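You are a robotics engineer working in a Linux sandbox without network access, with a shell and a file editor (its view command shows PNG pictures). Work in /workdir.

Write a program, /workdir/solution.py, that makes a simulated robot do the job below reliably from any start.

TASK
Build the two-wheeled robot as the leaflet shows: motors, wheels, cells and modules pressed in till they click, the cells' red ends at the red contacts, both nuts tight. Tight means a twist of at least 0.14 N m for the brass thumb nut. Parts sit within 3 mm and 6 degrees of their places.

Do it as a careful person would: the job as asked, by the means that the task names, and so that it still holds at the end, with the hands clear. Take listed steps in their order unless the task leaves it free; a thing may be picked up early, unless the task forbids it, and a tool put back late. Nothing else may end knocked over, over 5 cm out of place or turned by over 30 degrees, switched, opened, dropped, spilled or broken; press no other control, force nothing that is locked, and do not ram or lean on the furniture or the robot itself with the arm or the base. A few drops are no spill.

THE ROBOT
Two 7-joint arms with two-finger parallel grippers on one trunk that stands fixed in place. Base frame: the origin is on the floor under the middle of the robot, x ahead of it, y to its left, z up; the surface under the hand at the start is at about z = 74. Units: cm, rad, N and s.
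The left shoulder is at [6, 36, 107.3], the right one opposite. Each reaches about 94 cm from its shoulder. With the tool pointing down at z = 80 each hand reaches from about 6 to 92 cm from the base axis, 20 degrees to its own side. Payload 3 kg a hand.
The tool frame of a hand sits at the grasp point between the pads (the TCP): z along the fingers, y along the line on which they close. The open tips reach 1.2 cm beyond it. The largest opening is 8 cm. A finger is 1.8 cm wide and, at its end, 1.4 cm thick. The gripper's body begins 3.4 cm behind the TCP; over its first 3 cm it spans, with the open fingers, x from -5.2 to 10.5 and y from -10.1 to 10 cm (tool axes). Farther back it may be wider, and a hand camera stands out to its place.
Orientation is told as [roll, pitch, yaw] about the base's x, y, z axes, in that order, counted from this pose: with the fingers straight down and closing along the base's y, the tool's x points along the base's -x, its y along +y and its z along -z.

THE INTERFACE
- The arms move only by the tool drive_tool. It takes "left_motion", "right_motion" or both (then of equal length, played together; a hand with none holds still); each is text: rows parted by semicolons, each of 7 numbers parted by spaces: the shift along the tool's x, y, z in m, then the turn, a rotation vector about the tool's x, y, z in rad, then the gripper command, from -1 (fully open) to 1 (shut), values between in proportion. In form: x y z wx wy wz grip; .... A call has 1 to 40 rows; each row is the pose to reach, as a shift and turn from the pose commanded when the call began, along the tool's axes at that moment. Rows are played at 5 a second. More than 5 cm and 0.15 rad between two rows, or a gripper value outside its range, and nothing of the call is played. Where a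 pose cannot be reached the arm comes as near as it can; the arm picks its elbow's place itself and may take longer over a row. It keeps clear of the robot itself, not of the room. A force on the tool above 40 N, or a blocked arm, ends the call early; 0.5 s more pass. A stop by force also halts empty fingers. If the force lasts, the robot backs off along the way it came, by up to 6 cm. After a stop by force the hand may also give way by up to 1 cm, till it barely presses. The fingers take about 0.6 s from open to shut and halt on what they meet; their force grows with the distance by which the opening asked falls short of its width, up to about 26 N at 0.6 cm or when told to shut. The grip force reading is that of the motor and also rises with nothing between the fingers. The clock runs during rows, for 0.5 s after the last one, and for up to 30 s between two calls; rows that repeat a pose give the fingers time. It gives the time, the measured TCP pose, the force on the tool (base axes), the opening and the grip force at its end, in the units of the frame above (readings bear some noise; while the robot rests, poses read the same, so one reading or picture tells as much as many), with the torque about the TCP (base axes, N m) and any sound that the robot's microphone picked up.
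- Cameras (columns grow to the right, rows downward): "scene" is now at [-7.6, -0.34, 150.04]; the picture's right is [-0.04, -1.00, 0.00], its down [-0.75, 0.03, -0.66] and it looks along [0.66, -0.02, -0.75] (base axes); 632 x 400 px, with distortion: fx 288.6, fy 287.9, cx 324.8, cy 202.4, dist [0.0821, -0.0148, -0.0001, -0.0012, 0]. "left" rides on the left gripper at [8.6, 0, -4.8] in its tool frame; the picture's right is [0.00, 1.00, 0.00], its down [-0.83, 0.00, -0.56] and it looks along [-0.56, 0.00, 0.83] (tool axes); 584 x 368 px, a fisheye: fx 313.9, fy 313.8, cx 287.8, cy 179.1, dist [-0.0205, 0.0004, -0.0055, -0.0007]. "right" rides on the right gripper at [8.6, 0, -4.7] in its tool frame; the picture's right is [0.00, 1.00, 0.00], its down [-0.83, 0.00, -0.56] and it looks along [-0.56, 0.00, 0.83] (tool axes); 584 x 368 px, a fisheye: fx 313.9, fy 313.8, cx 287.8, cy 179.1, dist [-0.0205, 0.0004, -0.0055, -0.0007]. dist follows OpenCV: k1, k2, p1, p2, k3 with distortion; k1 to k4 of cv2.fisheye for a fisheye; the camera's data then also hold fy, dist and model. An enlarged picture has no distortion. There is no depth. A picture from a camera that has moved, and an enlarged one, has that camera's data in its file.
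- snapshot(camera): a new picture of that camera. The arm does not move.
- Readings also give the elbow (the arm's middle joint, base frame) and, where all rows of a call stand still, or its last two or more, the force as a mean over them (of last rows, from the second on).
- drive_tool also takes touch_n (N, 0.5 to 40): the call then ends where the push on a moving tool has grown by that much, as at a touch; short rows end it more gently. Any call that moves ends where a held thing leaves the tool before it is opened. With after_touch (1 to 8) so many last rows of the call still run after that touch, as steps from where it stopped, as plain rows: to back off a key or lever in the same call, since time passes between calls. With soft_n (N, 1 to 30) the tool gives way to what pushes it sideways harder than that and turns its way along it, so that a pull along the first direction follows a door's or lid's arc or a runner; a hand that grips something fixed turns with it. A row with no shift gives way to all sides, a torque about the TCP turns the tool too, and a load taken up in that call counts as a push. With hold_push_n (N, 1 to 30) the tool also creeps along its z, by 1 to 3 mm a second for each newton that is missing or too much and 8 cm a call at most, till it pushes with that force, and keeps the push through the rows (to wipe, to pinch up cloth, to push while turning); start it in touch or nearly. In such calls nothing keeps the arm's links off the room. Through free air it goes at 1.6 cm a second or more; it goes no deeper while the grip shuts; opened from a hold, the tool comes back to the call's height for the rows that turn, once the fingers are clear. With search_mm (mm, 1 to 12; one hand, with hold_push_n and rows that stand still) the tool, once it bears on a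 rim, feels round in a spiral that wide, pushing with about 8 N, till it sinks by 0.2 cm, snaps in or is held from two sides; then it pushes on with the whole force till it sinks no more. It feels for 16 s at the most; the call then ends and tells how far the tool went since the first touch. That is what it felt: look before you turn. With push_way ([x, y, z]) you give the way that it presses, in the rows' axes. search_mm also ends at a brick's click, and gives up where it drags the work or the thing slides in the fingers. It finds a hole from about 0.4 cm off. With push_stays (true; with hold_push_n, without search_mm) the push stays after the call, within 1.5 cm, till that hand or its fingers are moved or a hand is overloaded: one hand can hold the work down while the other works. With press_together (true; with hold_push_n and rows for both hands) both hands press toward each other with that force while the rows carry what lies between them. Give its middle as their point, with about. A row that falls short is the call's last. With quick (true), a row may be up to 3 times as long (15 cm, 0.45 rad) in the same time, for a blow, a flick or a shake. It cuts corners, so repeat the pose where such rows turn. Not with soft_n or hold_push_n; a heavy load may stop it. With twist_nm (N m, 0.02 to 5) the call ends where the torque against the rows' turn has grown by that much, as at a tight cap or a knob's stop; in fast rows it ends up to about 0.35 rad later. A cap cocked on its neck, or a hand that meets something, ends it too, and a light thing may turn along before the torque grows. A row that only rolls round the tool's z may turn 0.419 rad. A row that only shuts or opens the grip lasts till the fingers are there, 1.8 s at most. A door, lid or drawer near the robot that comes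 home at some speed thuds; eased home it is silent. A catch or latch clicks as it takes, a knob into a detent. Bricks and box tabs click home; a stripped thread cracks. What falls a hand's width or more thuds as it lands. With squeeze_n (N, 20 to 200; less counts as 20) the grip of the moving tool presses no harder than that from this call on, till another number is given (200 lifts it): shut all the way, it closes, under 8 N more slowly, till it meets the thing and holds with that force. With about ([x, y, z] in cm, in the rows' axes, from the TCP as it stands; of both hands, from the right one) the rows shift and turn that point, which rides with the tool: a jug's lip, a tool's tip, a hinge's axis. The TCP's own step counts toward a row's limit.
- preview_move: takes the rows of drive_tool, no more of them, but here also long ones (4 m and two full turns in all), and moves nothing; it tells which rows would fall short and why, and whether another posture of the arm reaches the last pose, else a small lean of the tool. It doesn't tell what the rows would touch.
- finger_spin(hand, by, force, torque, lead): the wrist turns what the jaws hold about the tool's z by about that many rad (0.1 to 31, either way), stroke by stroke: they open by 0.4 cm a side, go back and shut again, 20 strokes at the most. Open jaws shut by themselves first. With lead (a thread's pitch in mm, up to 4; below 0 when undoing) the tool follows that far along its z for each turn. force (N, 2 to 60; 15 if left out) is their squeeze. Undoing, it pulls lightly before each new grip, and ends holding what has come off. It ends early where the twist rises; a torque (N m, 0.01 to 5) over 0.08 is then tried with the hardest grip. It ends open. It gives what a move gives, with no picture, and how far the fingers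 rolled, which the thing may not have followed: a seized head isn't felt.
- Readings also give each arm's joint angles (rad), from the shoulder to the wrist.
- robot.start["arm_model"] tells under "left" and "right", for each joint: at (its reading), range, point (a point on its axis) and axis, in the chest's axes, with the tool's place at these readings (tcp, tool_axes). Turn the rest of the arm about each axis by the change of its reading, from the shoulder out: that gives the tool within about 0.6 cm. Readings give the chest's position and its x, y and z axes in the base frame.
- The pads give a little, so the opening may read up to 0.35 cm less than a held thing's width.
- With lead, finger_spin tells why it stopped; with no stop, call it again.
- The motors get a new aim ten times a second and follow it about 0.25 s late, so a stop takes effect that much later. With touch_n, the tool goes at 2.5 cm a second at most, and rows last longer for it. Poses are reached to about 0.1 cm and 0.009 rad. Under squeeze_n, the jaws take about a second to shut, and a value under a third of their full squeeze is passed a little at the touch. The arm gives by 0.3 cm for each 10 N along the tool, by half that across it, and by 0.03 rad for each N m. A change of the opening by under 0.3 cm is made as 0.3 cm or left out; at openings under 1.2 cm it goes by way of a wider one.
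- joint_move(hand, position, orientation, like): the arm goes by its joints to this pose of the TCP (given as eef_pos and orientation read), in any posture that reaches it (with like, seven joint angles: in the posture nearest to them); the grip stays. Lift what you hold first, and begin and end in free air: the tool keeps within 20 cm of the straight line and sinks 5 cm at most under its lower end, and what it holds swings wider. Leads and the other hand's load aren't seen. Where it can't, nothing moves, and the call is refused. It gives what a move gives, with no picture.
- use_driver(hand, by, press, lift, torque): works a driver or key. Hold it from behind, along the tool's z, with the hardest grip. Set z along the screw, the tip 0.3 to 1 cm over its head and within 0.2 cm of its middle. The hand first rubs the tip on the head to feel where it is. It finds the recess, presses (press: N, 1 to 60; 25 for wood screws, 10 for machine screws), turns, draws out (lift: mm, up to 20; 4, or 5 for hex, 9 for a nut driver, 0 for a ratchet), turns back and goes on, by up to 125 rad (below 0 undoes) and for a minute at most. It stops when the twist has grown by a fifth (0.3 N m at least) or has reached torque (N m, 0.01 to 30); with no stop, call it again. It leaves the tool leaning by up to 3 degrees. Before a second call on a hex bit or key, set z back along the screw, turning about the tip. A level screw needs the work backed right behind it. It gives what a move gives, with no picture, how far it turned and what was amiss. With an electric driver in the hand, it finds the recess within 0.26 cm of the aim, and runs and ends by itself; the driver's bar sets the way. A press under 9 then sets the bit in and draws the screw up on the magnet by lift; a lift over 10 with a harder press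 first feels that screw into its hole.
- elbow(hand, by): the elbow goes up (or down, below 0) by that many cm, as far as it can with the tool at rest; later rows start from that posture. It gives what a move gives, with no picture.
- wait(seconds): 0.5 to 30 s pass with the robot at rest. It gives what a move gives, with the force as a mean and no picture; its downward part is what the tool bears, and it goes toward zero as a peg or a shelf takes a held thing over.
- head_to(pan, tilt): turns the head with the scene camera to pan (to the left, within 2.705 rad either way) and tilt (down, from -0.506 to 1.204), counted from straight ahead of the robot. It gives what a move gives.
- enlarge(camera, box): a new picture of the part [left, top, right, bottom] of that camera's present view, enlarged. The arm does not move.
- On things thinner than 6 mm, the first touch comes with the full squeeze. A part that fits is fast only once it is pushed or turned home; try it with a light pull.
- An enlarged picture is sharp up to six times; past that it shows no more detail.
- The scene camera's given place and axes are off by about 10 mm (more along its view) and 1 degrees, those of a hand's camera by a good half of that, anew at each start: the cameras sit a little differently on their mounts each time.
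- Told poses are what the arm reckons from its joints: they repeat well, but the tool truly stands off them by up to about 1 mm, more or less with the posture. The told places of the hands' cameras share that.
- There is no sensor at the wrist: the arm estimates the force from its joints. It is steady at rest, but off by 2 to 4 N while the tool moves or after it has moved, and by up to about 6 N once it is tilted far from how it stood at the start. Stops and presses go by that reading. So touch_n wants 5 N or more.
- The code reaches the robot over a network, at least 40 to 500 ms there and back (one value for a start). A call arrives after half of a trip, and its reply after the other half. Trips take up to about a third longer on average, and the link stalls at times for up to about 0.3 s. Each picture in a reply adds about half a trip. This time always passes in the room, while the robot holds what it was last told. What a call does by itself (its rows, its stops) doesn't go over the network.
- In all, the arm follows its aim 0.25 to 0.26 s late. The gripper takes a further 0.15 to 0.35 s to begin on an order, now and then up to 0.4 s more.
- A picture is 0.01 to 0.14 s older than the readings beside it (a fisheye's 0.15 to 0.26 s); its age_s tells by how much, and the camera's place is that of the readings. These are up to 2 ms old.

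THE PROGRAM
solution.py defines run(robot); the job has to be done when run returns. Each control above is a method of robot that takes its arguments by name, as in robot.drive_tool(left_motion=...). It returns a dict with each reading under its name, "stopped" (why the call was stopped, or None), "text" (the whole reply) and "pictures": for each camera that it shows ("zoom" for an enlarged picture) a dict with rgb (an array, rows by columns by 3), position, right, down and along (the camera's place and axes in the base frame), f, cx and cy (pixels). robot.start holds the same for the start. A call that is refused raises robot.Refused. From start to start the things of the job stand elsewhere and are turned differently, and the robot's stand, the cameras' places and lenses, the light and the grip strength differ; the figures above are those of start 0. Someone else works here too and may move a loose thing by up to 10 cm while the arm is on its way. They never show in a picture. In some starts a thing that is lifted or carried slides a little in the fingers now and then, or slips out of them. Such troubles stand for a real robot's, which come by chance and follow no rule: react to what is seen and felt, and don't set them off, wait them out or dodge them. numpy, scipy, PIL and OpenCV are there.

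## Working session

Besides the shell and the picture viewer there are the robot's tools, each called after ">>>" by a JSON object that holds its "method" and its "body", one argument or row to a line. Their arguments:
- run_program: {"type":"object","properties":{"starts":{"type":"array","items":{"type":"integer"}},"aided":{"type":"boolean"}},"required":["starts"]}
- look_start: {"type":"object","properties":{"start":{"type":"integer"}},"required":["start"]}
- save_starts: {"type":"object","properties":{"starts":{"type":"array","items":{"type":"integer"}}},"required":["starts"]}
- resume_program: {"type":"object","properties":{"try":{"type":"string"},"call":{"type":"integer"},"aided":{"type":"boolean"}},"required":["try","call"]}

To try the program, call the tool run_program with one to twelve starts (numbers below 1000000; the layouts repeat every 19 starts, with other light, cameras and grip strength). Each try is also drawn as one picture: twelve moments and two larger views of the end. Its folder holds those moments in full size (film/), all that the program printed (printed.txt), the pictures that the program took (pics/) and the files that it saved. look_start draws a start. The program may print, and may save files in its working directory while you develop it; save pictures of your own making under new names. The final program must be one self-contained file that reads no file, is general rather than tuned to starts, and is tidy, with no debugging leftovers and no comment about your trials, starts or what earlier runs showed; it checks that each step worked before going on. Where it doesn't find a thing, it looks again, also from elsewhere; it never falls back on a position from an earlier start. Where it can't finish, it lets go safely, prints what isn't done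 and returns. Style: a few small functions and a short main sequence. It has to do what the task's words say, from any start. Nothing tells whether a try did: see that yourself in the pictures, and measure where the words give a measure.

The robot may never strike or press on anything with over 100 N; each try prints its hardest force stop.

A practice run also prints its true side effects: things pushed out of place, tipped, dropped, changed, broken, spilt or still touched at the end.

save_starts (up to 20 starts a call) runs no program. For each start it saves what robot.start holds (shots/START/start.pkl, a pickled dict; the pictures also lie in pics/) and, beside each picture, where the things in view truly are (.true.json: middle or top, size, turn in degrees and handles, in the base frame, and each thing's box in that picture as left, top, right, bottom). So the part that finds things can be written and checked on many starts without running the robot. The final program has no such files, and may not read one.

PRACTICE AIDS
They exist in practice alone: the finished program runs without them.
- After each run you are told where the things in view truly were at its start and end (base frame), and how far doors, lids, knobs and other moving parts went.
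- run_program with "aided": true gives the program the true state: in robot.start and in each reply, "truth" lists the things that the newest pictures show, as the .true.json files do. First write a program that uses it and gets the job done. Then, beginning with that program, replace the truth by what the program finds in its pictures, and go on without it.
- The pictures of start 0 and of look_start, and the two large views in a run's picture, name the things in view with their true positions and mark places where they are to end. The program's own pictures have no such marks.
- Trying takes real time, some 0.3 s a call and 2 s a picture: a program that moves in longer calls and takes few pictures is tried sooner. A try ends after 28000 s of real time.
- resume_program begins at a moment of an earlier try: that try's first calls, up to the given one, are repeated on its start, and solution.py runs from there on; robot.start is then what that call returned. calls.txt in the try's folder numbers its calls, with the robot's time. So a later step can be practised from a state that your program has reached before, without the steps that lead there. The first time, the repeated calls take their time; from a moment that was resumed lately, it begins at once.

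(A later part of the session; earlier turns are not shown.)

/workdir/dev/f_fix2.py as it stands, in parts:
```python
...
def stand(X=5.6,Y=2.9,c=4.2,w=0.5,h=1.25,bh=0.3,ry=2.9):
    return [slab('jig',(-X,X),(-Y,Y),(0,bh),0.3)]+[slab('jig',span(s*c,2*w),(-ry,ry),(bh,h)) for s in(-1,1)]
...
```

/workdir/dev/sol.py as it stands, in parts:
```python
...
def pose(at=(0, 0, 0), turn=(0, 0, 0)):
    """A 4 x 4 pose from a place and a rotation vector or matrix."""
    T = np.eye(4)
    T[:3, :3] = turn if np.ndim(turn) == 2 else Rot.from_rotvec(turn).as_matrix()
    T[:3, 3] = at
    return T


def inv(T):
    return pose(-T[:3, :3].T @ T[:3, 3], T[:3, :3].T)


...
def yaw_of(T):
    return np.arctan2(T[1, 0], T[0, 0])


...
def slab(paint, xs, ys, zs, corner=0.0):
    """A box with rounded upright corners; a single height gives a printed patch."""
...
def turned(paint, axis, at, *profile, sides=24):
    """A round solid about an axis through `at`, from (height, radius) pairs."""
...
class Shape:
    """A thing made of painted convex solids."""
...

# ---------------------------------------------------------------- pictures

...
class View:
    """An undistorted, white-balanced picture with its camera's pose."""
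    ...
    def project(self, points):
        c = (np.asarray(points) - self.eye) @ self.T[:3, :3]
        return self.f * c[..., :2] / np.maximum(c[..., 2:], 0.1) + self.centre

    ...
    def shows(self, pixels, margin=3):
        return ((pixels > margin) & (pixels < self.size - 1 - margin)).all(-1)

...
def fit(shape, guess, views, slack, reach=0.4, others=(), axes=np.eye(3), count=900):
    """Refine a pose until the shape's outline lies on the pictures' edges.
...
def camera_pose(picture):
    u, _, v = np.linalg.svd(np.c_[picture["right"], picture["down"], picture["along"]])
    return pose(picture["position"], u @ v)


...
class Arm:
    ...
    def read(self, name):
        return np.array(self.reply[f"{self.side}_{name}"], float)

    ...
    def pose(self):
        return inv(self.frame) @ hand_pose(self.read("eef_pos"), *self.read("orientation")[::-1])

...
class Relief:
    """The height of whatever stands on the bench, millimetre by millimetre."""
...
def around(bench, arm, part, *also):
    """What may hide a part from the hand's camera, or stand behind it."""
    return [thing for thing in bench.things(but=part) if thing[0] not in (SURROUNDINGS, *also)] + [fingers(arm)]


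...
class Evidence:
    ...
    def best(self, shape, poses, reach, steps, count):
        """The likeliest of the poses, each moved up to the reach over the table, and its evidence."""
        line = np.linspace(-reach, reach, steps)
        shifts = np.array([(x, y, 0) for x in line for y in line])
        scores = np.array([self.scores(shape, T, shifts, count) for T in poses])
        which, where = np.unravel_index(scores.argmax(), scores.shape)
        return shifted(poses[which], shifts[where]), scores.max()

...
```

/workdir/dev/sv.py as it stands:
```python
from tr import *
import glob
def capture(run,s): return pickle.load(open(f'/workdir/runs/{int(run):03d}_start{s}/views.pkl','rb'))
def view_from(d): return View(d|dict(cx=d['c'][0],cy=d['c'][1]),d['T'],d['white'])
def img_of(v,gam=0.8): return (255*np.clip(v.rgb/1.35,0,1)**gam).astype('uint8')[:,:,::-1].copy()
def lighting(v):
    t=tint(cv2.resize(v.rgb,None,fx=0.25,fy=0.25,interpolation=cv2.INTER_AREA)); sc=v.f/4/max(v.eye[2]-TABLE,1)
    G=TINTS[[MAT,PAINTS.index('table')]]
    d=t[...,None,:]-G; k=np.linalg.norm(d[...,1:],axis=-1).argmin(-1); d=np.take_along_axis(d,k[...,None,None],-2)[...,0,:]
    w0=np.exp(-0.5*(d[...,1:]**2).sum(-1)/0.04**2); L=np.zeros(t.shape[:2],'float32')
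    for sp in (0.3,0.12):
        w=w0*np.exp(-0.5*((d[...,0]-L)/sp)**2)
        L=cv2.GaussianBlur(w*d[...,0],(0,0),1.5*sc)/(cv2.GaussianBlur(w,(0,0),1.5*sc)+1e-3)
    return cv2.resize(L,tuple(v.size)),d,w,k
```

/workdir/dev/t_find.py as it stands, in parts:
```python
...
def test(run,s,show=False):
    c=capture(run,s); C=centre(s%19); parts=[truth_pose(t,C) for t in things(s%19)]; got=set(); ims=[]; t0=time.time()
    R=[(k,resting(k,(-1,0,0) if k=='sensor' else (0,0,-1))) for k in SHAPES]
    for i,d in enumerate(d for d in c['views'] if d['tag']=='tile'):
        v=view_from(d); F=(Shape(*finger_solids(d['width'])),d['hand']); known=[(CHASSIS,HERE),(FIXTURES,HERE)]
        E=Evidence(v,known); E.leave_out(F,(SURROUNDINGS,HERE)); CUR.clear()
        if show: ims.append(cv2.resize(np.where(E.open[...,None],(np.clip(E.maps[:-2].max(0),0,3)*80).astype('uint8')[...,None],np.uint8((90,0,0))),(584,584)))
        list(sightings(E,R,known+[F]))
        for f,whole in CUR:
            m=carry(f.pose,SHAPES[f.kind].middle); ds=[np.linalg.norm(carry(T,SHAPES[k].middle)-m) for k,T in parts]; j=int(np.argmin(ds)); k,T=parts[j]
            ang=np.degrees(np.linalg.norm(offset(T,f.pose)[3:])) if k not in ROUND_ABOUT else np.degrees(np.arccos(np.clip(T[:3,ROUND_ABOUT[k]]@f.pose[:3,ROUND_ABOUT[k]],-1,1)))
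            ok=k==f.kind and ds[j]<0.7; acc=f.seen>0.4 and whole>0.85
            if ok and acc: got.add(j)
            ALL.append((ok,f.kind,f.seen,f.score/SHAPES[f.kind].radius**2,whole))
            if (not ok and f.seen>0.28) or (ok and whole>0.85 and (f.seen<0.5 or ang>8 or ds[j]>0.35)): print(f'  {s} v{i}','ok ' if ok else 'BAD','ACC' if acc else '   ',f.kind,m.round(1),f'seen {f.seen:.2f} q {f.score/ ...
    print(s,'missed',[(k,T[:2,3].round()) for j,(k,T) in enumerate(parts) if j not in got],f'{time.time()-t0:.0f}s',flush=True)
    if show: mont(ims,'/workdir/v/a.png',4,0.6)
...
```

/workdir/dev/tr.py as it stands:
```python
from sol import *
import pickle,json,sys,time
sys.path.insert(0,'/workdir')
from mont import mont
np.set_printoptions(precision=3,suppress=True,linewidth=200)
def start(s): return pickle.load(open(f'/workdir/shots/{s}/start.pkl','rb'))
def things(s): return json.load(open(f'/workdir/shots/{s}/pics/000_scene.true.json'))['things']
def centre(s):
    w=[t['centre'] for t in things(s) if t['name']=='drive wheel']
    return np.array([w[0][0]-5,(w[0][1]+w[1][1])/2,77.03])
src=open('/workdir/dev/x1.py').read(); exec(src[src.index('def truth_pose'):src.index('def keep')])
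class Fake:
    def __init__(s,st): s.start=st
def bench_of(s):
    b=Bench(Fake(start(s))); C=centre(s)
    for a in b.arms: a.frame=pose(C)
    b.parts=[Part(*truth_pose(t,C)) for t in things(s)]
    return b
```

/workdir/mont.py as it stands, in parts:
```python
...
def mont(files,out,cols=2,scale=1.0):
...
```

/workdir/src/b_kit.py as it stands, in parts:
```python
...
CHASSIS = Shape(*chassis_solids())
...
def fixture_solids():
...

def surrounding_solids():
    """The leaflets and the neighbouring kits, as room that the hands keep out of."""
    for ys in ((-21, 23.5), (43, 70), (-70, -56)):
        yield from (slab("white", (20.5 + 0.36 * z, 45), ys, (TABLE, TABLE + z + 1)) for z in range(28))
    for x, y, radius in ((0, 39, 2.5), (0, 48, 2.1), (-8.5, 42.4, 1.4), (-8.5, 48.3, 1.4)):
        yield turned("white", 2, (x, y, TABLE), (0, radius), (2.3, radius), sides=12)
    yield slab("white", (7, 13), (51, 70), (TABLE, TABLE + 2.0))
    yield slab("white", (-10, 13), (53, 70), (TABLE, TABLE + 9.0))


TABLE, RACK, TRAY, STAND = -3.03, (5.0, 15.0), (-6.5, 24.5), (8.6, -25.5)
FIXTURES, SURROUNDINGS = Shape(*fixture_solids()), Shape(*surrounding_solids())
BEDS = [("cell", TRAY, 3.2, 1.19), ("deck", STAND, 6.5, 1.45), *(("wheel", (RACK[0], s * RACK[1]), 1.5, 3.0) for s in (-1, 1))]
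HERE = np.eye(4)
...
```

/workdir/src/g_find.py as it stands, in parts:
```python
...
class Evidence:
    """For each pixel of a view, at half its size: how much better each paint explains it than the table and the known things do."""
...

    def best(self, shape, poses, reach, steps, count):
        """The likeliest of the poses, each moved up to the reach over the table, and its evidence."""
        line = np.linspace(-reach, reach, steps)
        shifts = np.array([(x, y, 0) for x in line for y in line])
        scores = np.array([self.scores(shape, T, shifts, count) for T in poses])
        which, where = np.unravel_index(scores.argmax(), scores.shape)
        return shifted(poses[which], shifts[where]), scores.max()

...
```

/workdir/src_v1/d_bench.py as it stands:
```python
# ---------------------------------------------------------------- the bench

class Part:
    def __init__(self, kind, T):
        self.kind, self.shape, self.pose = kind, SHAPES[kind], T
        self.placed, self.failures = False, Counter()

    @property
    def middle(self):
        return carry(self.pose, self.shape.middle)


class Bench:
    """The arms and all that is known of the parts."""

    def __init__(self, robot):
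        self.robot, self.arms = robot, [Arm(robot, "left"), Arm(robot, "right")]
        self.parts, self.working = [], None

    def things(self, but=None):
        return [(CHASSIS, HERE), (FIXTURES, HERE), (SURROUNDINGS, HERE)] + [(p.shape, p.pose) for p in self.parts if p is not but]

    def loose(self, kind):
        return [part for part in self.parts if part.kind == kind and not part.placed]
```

View /workdir/v/a.png

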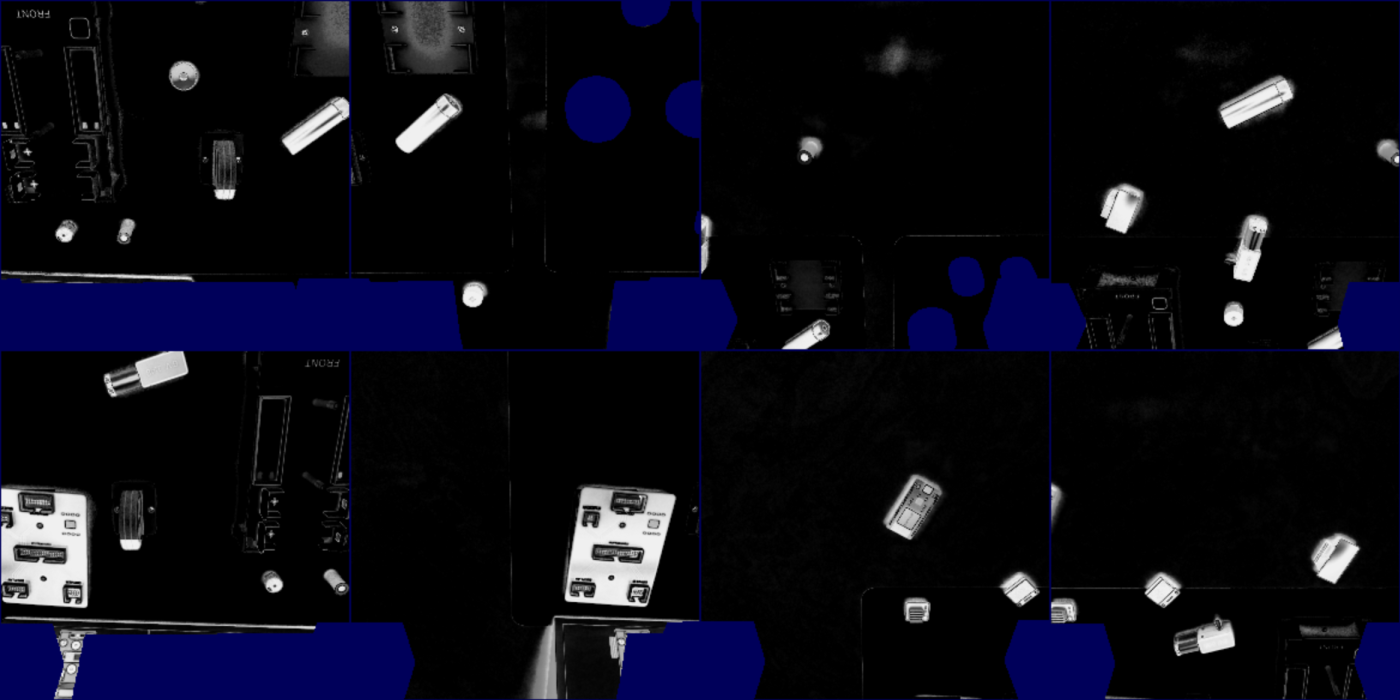

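```bash
cd /workdir/dev; python - <<'E'
from sv import *
ims=[]
for s in range(19):
    p=start(s)['pictures']['scene']; C=centre(s)
    K=np.array([[p['f'],0,p['cx']],[0,p['fy'],p['cy']],[0,0,1]]); K2=np.array([[p['f']*2,0,p['cx']*2],[0,p['f']*2,p['cy']*2],[0,0,1]])
    m=cv2.initUndistortRectifyMap(K,p['dist'],None,K2,(1264,800),cv2.CV_32FC1); rgb=cv2.remap(p['rgb'],*m,cv2.INTER_CUBIC)
    v=View(dict(rgb=rgb,f=p['f']*2,cx=p['cx']*2,cy=p['cy']*2),inv(pose(C))@camera_pose(p),1.)
    k=3.0; ys=np.arange(75,-75,-1/k); xs=np.arange(45,-15,-1/k); Y,X=np.meshgrid(ys,xs); G=np.stack([X,Y,X*0+TABLE],-1)
    out=cv2.remap(rgb[:,:,::-1],v.project(G).astype('float32'),None,1)
    cv2.line(out,(0,int(24*k)),(999,int(24*k)),(0,0,255),1)
    for y in (-40,-20,0,20,40): cv2.line(out,(int((75-y)*k),int(20*k)),(int((75-y)*k),int(28*k)),(0,0,255),1)
    cv2.putText(out,str(s),(5,170),0,0.7,(0,0,255),2); ims.append(out)
mont(ims,'/workdir/v/a.png',4,1)
E
```

```text
(no output)
```

View /workdir/v/a.png

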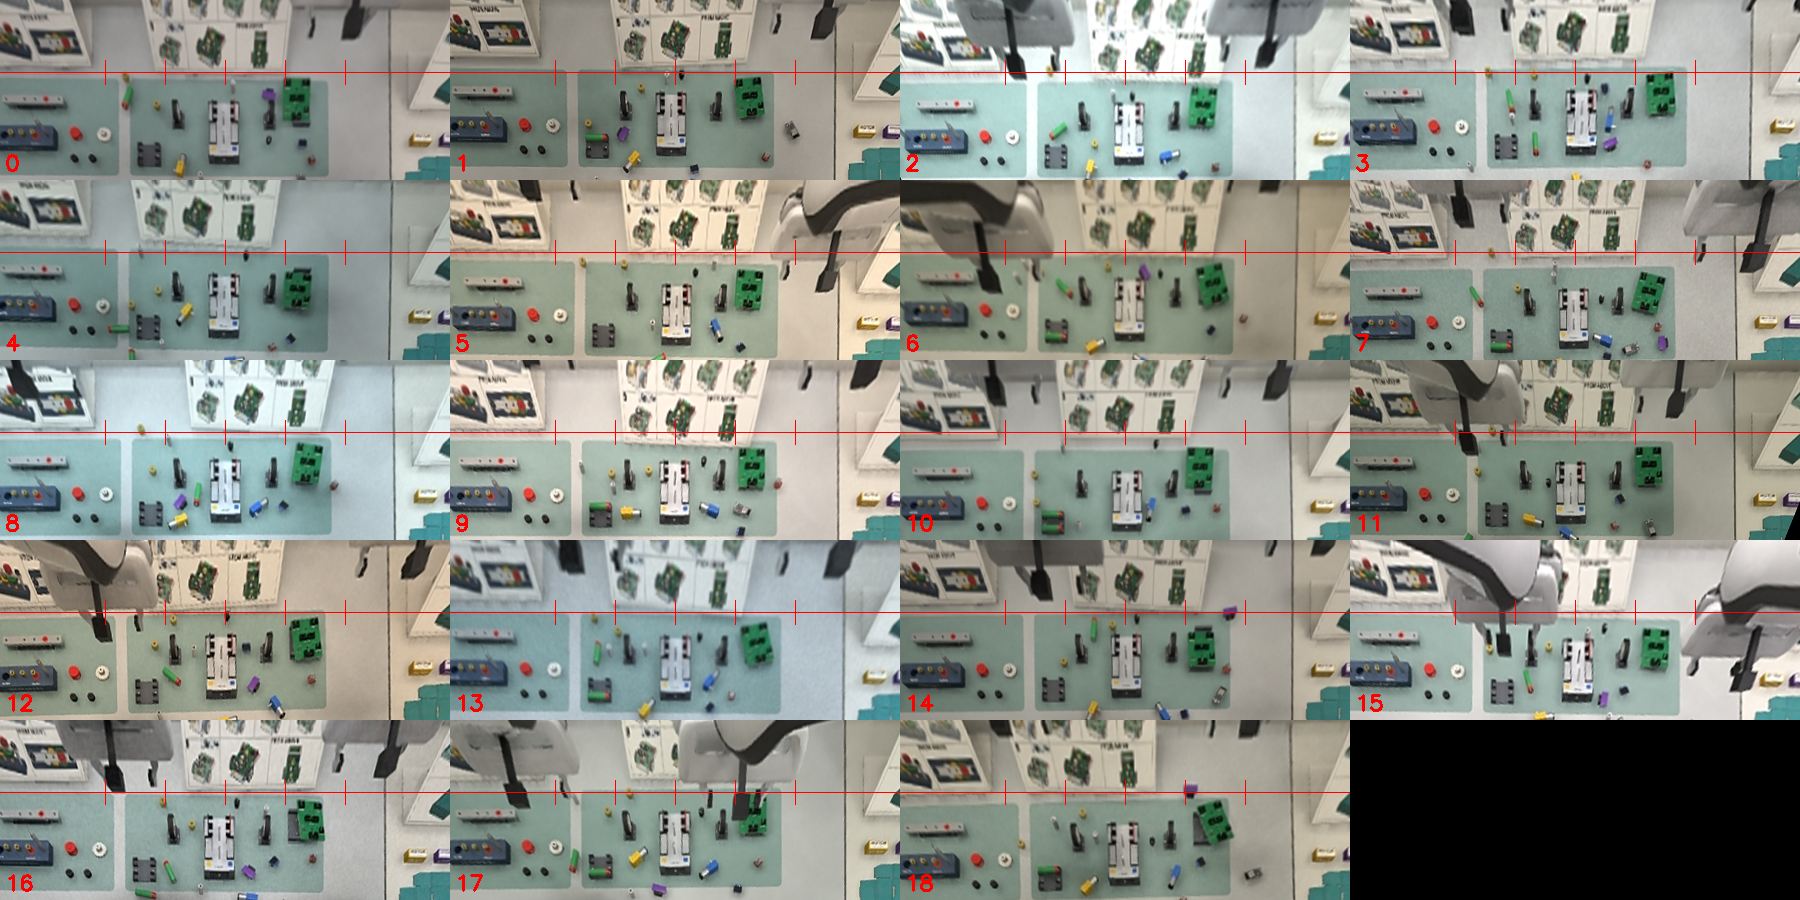

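```bash
cd /workdir/dev; python - <<'E'
from sv import *
ims=[]
for s in (1,2,3,6):
    c=capture(15,s); K=16
    ys=np.arange(45,-45,-1/K); xs=np.arange(30,15,-1/K); Y,X=np.meshgrid(ys,xs); G=np.stack([X,Y,X*0+TABLE],-1)
    out=np.zeros(G.shape,'uint8'); best=np.full(G.shape[:2],1e9)
    for d in [d for d in c['views'] if d['tag'] in('tile','first')]:
        v=view_from(d); px=v.project(G); dist=np.abs(px[...,0]-292); m=v.shows(px)&(dist<best); best[m]=dist[m]; out[m]=cv2.remap(img_of(v),px.astype('float32'),None,1)[m]
    for x in (20,25): cv2.line(out,(0,int((30-x)*K)),(1999,int((30-x)*K)),(0,0,255),1); cv2.putText(out,str(x),(2,int((30-x)*K)-2),0,0.4,(0,0,255))
    for y in range(-40,41,10): cv2.line(out,(int((45-y)*K),100),(int((45-y)*K),999),(0,0,255),1); cv2.putText(out,str(y),(int((45-y)*K)+2,230),0,0.4,(0,0,255))
    ims.append(out)
mont(ims,'/workdir/v/a.png',1,1)
E
ls ../runs/015_start2/pics | head -5
```

```text
000_left.json
000_left.png
000_right.json
000_right.png
000_scene.json
```

View /workdir/v/a.png

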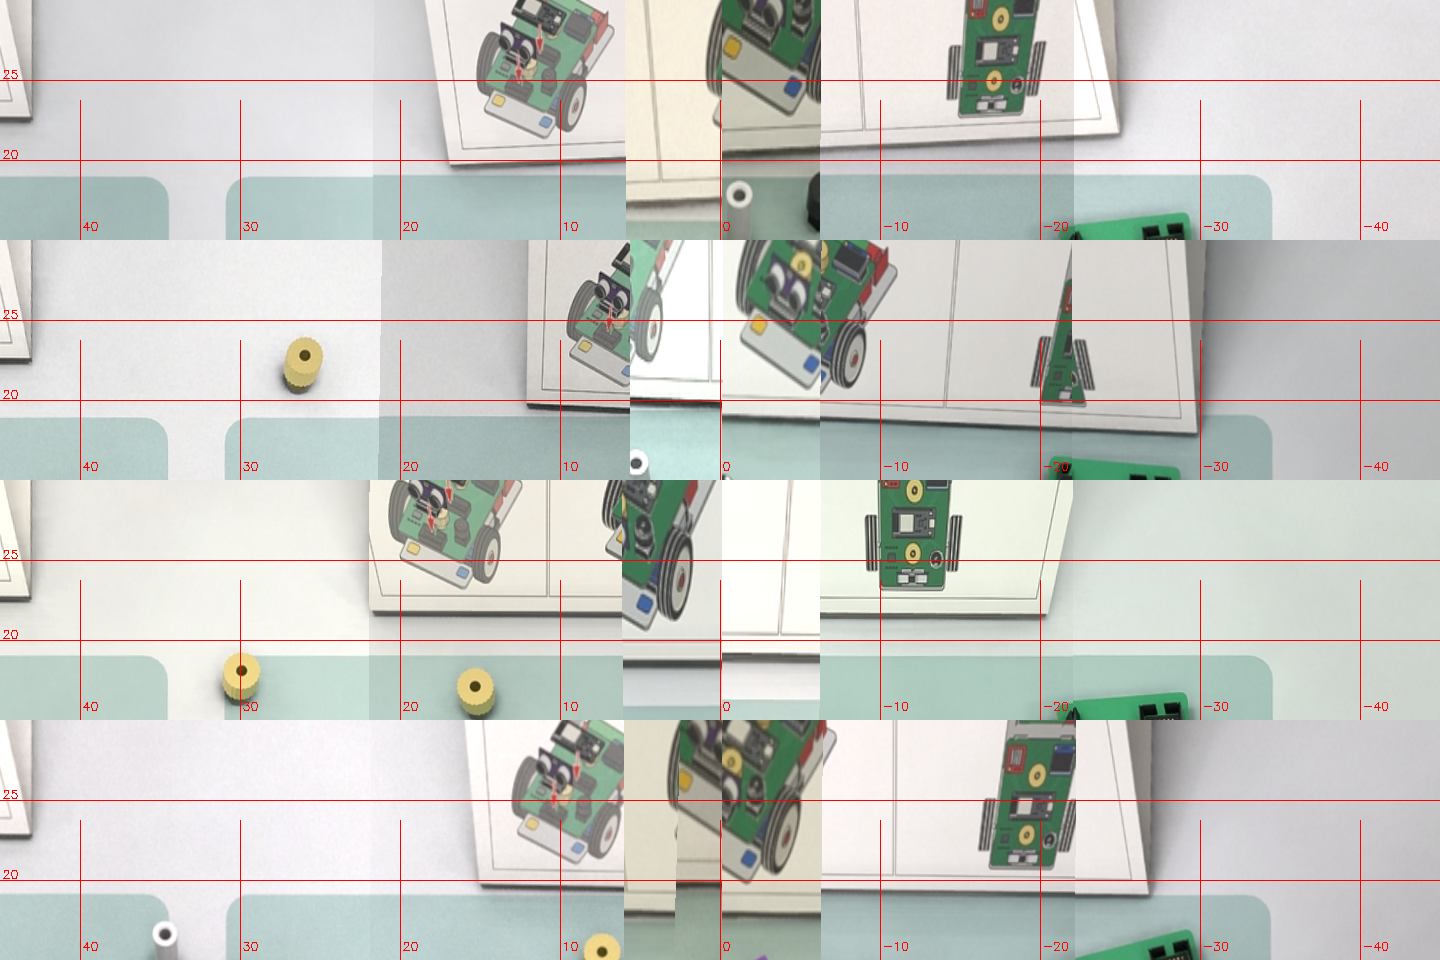

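```bash
cd /workdir/dev; python - <<'E'
from sv import *
c=capture(15,3); A={a_:d for a_,d in zip(('left','right'),c['arms'])}
vs=[]
for d in c['views']:
    v=view_from(d)
    if d['tag']!='tile': v.T=inv(A[d['side']]['frame'])@d['frame']@v.T@A[d['side']]['mount']
    vs.append((d['tag'],v))
K=24; ys=np.arange(23,-23,-1/K); hs=np.arange(13,-1,-1/K); Y,H=np.meshgrid(ys,hs)
def rect(v,lean,x0):
    G=np.stack([x0+H*np.sin(lean)+0.005*Y,Y+0.7,TABLE+H*np.cos(lean)],-1); px=v.project(G); m=v.shows(px)
    return cv2.remap(img_of(v),px.astype('float32'),None,1)*m[...,None].astype('uint8'),m
use=[v for t,v in vs if t in('first',)]+[vs[6][1],vs[16][1]]
best=[]
for lean in range(10,36,2):
  for x0 in np.arange(21.2,22.3,0.2):
    R=[rect(v,np.radians(lean),x0) for v in use]; e=0
    g=[cv2.GaussianBlur((r[...,1].astype('float32')-r[...,2]),(0,0),3) for r,m in R]
    for i in range(4):
        for j in range(i):
            m=R[i][1]&R[j][1]
            if m.sum()>5000: e+=np.corrcoef(g[i][m],g[j][m])[0,1]
    best.append((e,lean,x0))
best.sort(reverse=True); print(best[:4]); _,lean,x0=best[0]
ims=[]
for v in use[:2]:
    out=rect(v,np.radians(lean),x0)[0].copy()
    for y in range(-20,21,5): cv2.line(out,(int((23-y)*K),0),(int((23-y)*K),999),(0,0,255),1); cv2.putText(out,str(y),(int((23-y)*K)+2,12),0,0.4,(0,0,255))
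    for h in range(0,13,2): cv2.line(out,(0,int((13-h)*K)),(1999,int((13-h)*K)),(0,0,255),1); cv2.putText(out,str(h),(2,int((13-h)*K)-2),0,0.4,(0,0,255))
    ims.append(out)
p=cv2.imread(sorted(glob.glob('/workdir/runs/015_start3/pics/*zoom*.png'))[0]); ims.append(p)
mont(ims,'/workdir/v/a.png',1,1)
E
```

```text
[(np.float64(5.441738749647893), 30, np.float64(21.2)), (np.float64(5.4408111719806564), 28, np.float64(21.4)), (np.float64(5.432251969015565), 26, np.float64(21.599999999999998)), (np.float64(5.417848923268387), 28, np.float64(21.2))]
```

View /workdir/v/a.png

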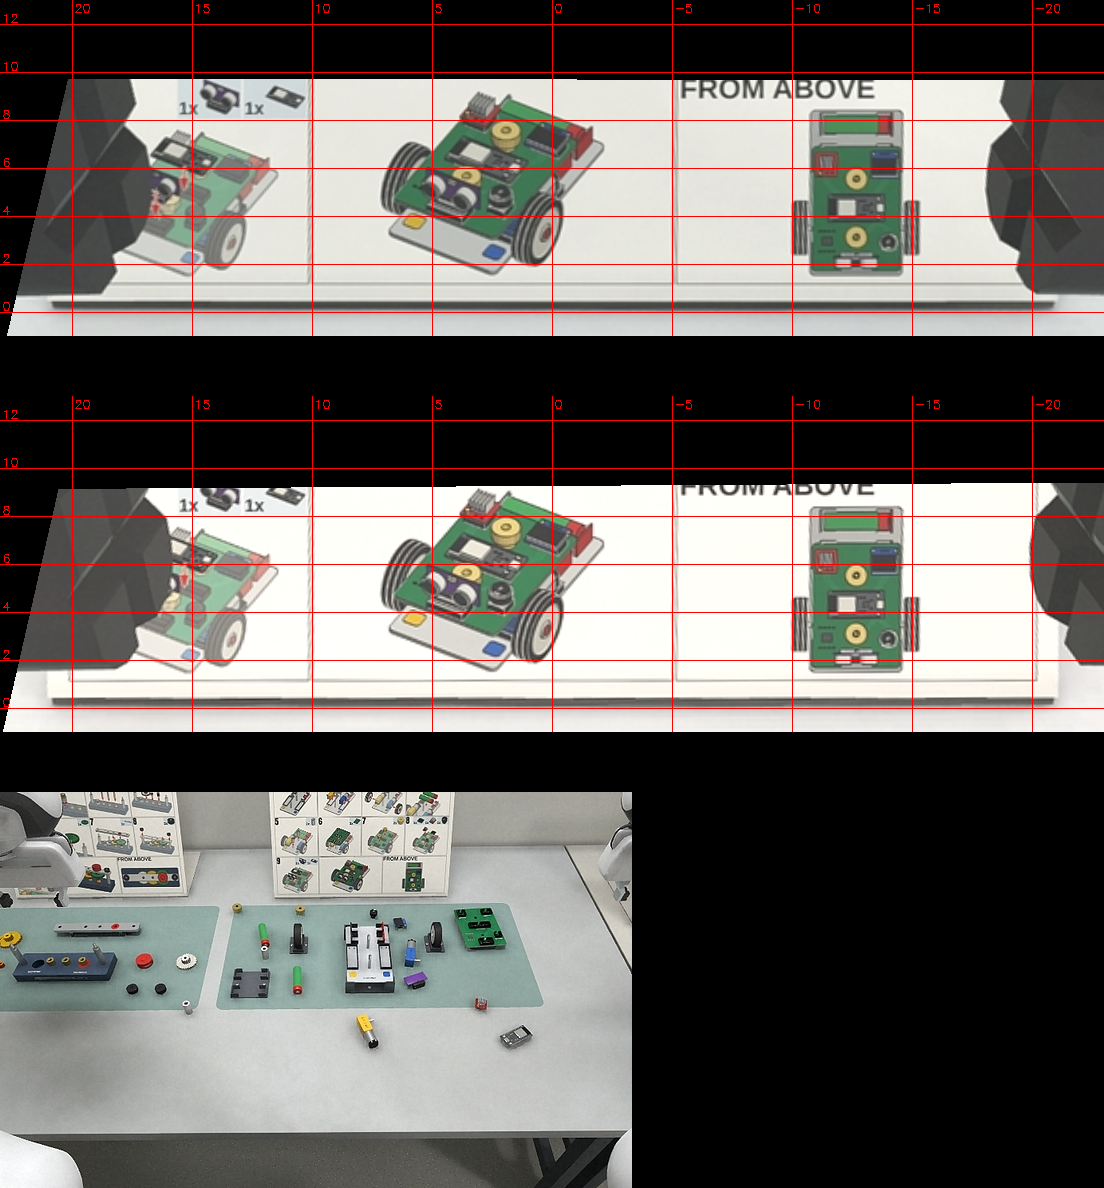

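```bash
cd /workdir; python - <<'E'
s=open('src/b_kit.py').read()
a=s.index('def surrounding_solids'); b=s.index('TABLE, RACK, TRAY')
s=s[:a]+'''def leaflet_solids():
    """The leaflet's lower part with the green of its drawings, from points along its foot and up its face."""
    def print_of(paint, corners, proud):
        return paint, np.array([(h / 2 - d, y, TABLE + 0.87 * h) for y, h in corners for d in (proud, proud - 0.01)])
    yield print_of("table", product((-21, 21), (0.4, 10)), 0)
    yield print_of("black", product((-21, 21), (0.15, 0.4)), 0)
    for corners in (((18.3, 4.3), (15, 7), (12.5, 6.2), (15, 2.8)), ((6.3, 4.6), (2.5, 8.2), (-0.7, 7.2), (2.3, 3.1)),
                    product((-10.8, -14.5), (1.7, 7))):
        yield print_of("board", corners, 0.02)


def easel(x, ys):
    """The room that a leaflet takes on its stand."""
    return [slab("white", (x - 0.2 + 0.48 * z, x + 24), ys, (TABLE, TABLE + z + 1)) for z in range(28)]


def neighbour_solids():
    """The other kits and their leaflets, as room that the hands keep out of."""
    yield from easel(21.5, (42.5, 70)) + easel(12, (-70, -60))
    for x, y, radius in ((0, 39, 2.5), (0, 48, 2.1), (-8.5, 42.4, 1.4), (-8.5, 48.3, 1.4)):
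        yield turned("white", 2, (x, y, TABLE), (0, radius), (2.3, radius), sides=12)
    yield slab("white", (7, 13), (51, 70), (TABLE, TABLE + 2.0))
    yield slab("white", (-10, 13), (53, 70), (TABLE, TABLE + 9.0))


'''+s[b:]
s=s.replace('FIXTURES, SURROUNDINGS = Shape(*fixture_solids()), Shape(*surrounding_solids())','FIXTURES, NEIGHBOURS = Shape(*fixture_solids()), Shape(*neighbour_solids())\nLEAFLET, EASEL = Shape(*leaflet_solids()), Shape(*easel(0, (-21.7, 21.7)))')
open('src/b_kit.py','w').write(s)
s=open('src/d_bench.py').read()
a=s.index('        self.parts, self.working'); b=s.index('    def loose')
s=s[:a]+'''        self.parts, self.working, self.leaflet = [], None, pose((18, 0, 0))

    def things(self, but=None):
        return [(CHASSIS, HERE), (FIXTURES, HERE)] + [(part.shape, part.pose) for part in self.parts if part is not but]

    def scenery(self):
        return [(NEIGHBOURS, HERE), (EASEL, self.leaflet)]

    def relief(self, but=None):
        return Relief(self.things(but) + self.scenery())

'''+s[b:]
open('src/d_bench.py','w').write(s)
import re
for f in ('e_plan','f_move','i_steps'):
    s=open(f'src/{f}.py').read()
    s=re.sub(r'Relief\(bench\.things\(but=(\w+)\)\)',r'bench.relief(but=\1)',s).replace('not in (SURROUNDINGS, *also)','not in also')
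    open(f'src/{f}.py','w').write(s)
s=open('src/g_find.py').read()
s=s.replace('''    def best(self, shape, poses, reach, steps, count):
        """The likeliest of the poses, each moved up to the reach over the table, and its evidence."""
        line = np.linspace(-reach, reach, steps)
        shifts = np.array([(x, y, 0) for x in line for y in line])
''','''    def best(self, shape, poses, reach, steps, count):
        """The likeliest of the poses, each moved up to the reach over the table, and its evidence."""
        shifts = np.array(list(product(*(np.linspace(-far, far, steps) for far in np.broadcast_to(reach, 2)), [0])))
''')
open('src/g_find.py','w').write(s)
s=open('src/h_survey.py').read()
s+='''

def yawed(at, most, count):
    return [pose(at, (0, 0, yaw)) for yaw in np.linspace(-most, most, count)]


def leaflet_in(view):
    T, score = Evidence(view).best(LEAFLET, yawed((20, 0, 0), 0.1, 7), (4, 15), 31, 130)
    T, seen, _ = fit(LEAFLET, T, [view], (1, 1, 0.02, 0.002, 0.002, 0.03), 0.8)
    print("leaflet", T[:2, 3], np.degrees(yaw_of(T)), score, seen)
    return T
'''
open('src/h_survey.py','w').write(s)
s=open('dev/t_find.py').read()
s=s.replace("    R=[(k,","""    A=dict(zip(('left','right'),c['arms'])); d=[d for d in c['views'] if d['tag']=='first'][0]; v=view_from(d); v.T=inv(A[d['side']]['frame'])@d['frame']@v.T@A[d['side']]['mount']; v.rgb*=(d['white']/A[d['side']]['white']).astype('float32'); LT=leaflet_in(v)
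    R=[(k,""").replace("(SURROUNDINGS,HERE)","(NEIGHBOURS,HERE),(EASEL,LT)")
open('dev/t_find.py','w').write(s)
E
python build.py; cd dev; python t_find.py 15:1 15:2 15:3 15:6
```

```text
1240 lines
leaflet [20.209 -4.137] 2.6428496548503766 137.4082729189274 0.6125366944827795
  1 v2 BAD     blue motor [-11.9  13.5  -1.9] seen 0.76 q 0.37 whole 0.23 near yellow motor 1.10 ang 2
  1 v3 BAD     controller [-21.5  -5.5  -2.4] seen 0.37 q 1.05 whole 0.64 near blue motor 0.75 ang 80
  1 v3 BAD     spacer [-19.2  -4.9  -1.6] seen 0.30 q 0.71 whole 0.50 near blue motor 1.85 ang 159
1 missed [] 17s
leaflet [18.442 -8.851] -2.659863805385467 138.53775012510633 0.6154814334512321
  2 v2 BAD     nut [-11.3  12.8  -2.2] seen 0.68 q 0.56 whole 0.23 near yellow motor 1.13 ang 165
  2 v2 BAD     spacer [-14.4  15.   -1.6] seen 0.45 q 0.78 whole 0.71 near yellow motor 3.26 ang 165
  2 v7 BAD     spacer [-23.6 -27.7  -1.6] seen 0.66 q 0.46 whole 0.14 near controller 2.37 ang 120
2 missed [] 22s
leaflet [21.243  0.684] -0.3573484180776635 280.8743851583252 0.5530261491097832
3 missed [] 18s
leaflet [18.95  -5.906] -0.9930842687279708 154.82381664824112 0.6348037167006313
  6 v5 BAD     spacer [ -5.3 -27.3  -1.6] seen 0.30 q 1.01 whole 1.00 near screen 1.12 ang 52
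  6 v6 ok  ACC driver [ -2.  -37.3  -2.1] seen 0.46 q 1.65 whole 1.00 near driver 0.35 ang 172
  6 v6 BAD     buzzer [  2.5 -25.   -2.1] seen 0.41 q 0.38 whole 0.41 near deck 6.60 ang 122
6 missed [] 17s
yellow motor 5 seen 0.7 0.72 q 2.0 2.18
blue motor 5 seen 0.69 0.71 q 1.65 1.91
wheel 8 seen 0.76 0.78 q 0.58 0.7
cell 15 seen 0.68 0.78 q 2.03 2.45
spacer 12 seen 0.73 0.76 q 1.29 1.66
deck 5 seen 0.57 0.63 q 3.17 3.47
nut 11 seen 0.59 0.76 q 0.56 3.74
screen 5 seen 0.65 0.69 q 2.81 3.39
driver 7 seen 0.46 0.64 q 1.65 1.92
buzzer 7 seen 0.73 0.77 q 2.34 2.58
sensor 8 seen 0.69 0.74 q 3.07 3.6
controller 6 seen 0.77 0.79 q 1.93 2.31
```

```bash
cd /workdir; cut -c1-330 runs/014_start0/printed.txt | head -40; grep -n "finger_spin\|nut short" runs/012_start0/printed.txt runs/013_start0/printed.txt | cut -c1-520
```

```text
[{'name': 'brass thumb nut', 'centre': [75.6, 25.7, 74.8], 'size': [2.2, 2.2, 1.6], 'yaw': -127.0, 'tilt': 0, 'foot_top_z': [74.0, 75.6]}]
start [61.57  4.09 82.21] yaw -2.78 Tq [ 0.22 -0.06  0.06] 3.38 0.1 [(-127.0, 74.8)] None
shut [61.56  4.09 82.2 ] yaw -2.782 Tq [ 0.23 -0.11 -0.01] 2.08 26.1 [(-127.0, 74.8)] None
turn [61.57  4.09 82.2 ] yaw -2.787 Tq [ 0.25 -0.07  0.22] 2.08 26.1 [(-127.0, 74.8)] None
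turn [61.57  4.09 82.2 ] yaw -2.8 Tq [ 0.33 -0.15  0.21] 2.08 26.0 [(-127.0, 74.8)] None
turn [61.57  4.09 82.2 ] yaw -2.805 Tq [ 0.34 -0.13  0.25] 2.08 25.8 [(-127.0, 74.8)] None
turn [61.57  4.09 82.2 ] yaw -2.817 Tq [ 0.39 -0.12  0.23] 2.08 25.7 [(-127.0, 74.8)] None
open [61.57  4.09 82.2 ] yaw -2.827 Tq [ 0.39 -0.12  0.01] 2.99 0.1 [(-127.0, 74.8)] None
   [15 t=634.2] finger_spin {'hand': 'left', 'by': 3, 'force': 15, 'torque': 0.2, 'lead': 1.0} pos [61.62, 4.09, 82.25] F [0.8, -1.7, 1.5] w 3.3 |  | fingers rolled: 3.002 / strokes: 5
0.2 [61.62  4.09 82.25] yaw 2.47 Tq [0.22 0.1  0.01] 3.3 0.2 [(-127.0, 74.8)] None
   [17 t=658.4] finger_spin {'hand': 'left', 'by': 3, 'force': 15, 'torque': 0.26, 'lead': 1.0} pos [61.65, 4.12, 82.26] F [-0.6, -2.5, 0.5] w 3.3 |  | fingers rolled: 3.002 / strokes: 3
0.26 [61.65  4.12 82.26] yaw 2.609 Tq [ 0.3   0.02 -0.06] 3.3 0.1 [(-127.0, 74.8)] None
   [19 t=683.5] finger_spin {'hand': 'left', 'by': 3, 'force': 15, 'torque': 0.32, 'lead': 1.0} pos [61.63, 4.13, 82.39] F [1.3, -2.9, 0.3] w 3.38 |  | fingers rolled: 3.002 / strokes: 3
0.32 [61.63  4.13 82.39] yaw 2.747 Tq [0.35 0.18 0.13] 3.38 0.1 [(-127.0, 74.8)] None
   [21 t=707.6] finger_spin {'hand': 'left', 'by': 3, 'force': 15, 'torque': 0.4, 'lead': 1.0} pos [61.52, 4.12, 82.4] F [0.7, -1.7, 1.1] w 3.3 |  | fingers rolled: 3.002 / strokes: 3
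0.4 [61.52  4.12 82.4 ] yaw 2.892 Tq [0.32 0.14 0.05] 3.3 0.2 [(-127.0, 74.8)] None
   [23 t=723.7] finger_spin {'hand': 'left', 'by': 3, 'force': 15, 'torque': 0.5, 'lead': 1.0} pos [61.58, 4.14, 82.43] F [0.8, -2.6, -0.1] w 3.38 |  | fingers rolled: 3.002 / strokes: 2
0.5 [61.58  4.14 82.43] yaw 1.976 Tq [0.32 0.17 0.07] 3.38 0.1 [(-127.0, 74.8)] None
   [25 t=746.8] finger_spin {'hand': 'left', 'by': 3, 'force': 15, 'torque': 0.7, 'lead': 1.0} pos [61.55, 4.19, 82.46] F [1.9, -3.0, 0.6] w 3.3 |  | fingers rolled: 3.002 / strokes: 3
0.7 [61.55  4.19 82.46] yaw 2.117 Tq [0.3  0.16 0.01] 3.3 0.0 [(-127.0, 74.8)] None
runs/013_start0/printed.txt:13:nut short 0.6069063924461338
runs/013_start0/printed.txt:14:   [275 t=481.8] finger_spin {'hand': 'left', 'by': 31, 'force': 15, 'torque': 0.2, 'lead': 1.0} pos [61.6, 4.06, 82.61] F [0.2, -1.8, 0.6] w 3.33 |  | fingers rolled: 16.057 / strokes: 6
runs/013_start0/printed.txt:15:nut short 0.2269063924461383
runs/013_start0/printed.txt:16:   [276 t=541.6] finger_spin {'hand': 'left', 'by': 31, 'force': 15, 'torque': 0.2, 'lead': 1.0} pos [61.57, 4.09, 82.32] F [0.4, -1.6, 0.1] w 3.43 |  | fingers rolled: 15.708 / strokes: 6
runs/013_start0/printed.txt:17:nut short -0.06309360755386795
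runs/013_start0/printed.txt:18:   [277 t=597.9] finger_spin {'hand': 'left', 'by': 31, 'force': 15, 'torque': 0.2, 'lead': 1.0} pos [61.58, 4.12, 82.22] F [-0.5, -1.6, 0.5] w 3.38 | the twist at the wrist rose to the torque asked for | fingers rolled: 7.784 / strokes: 7 / stopped: the twist at the wrist rose to the torque asked for
runs/013_start0/printed.txt:19:nut short -0.16309360755386226
runs/013_start0/printed.txt:20:nut short 0 [ 0.088 -0.103  0.163 -0.008 -0.009 -1.142] clicks 0
runs/013_start0/printed.txt:34:nut short 0.6157234633613662
runs/013_start0/printed.txt:35:   [298 t=689.0] finger_spin {'hand': 'left', 'by': 31, 'force': 15, 'torque': 0.2, 'lead': 1.0} pos [67.42, 4.04, 82.54] F [-0.2, -3.1, -0.1] w 3.3 |  | fingers rolled: 17.279 / strokes: 7
runs/013_start0/printed.txt:36:nut short 0.17572346336136846
runs/013_start0/printed.txt:37:   [299 t=748.8] finger_spin {'hand': 'left', 'by': 31, 'force': 15, 'torque': 0.2, 'lead': 1.0} pos [67.4, 4.13, 82.1] F [0.9, -1.7, 0.1] w 3.41 |  | fingers rolled: 15.708 / strokes: 6
runs/013_start0/printed.txt:38:nut short -0.2642765366386435
runs/013_start0/printed.txt:39:   [300 t=788.3] finger_spin {'hand': 'left', 'by': 31, 'force': 15, 'torque': 0.2, 'lead': 1.0} pos [67.4, 4.1, 82.09] F [-0.1, -3.9, 0.5] w 3.3 | the twist at the wrist rose to the torque asked for | fingers rolled: 5.62 / strokes: 4 / stopped: the twist at the wrist rose to the torque asked for
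runs/013_start0/printed.txt:40:nut short -0.2742765366386344
runs/013_start0/printed.txt:41:nut short 0 [-0.018 -0.002  0.274 -0.001 -0.011  1.046] clicks 0
```

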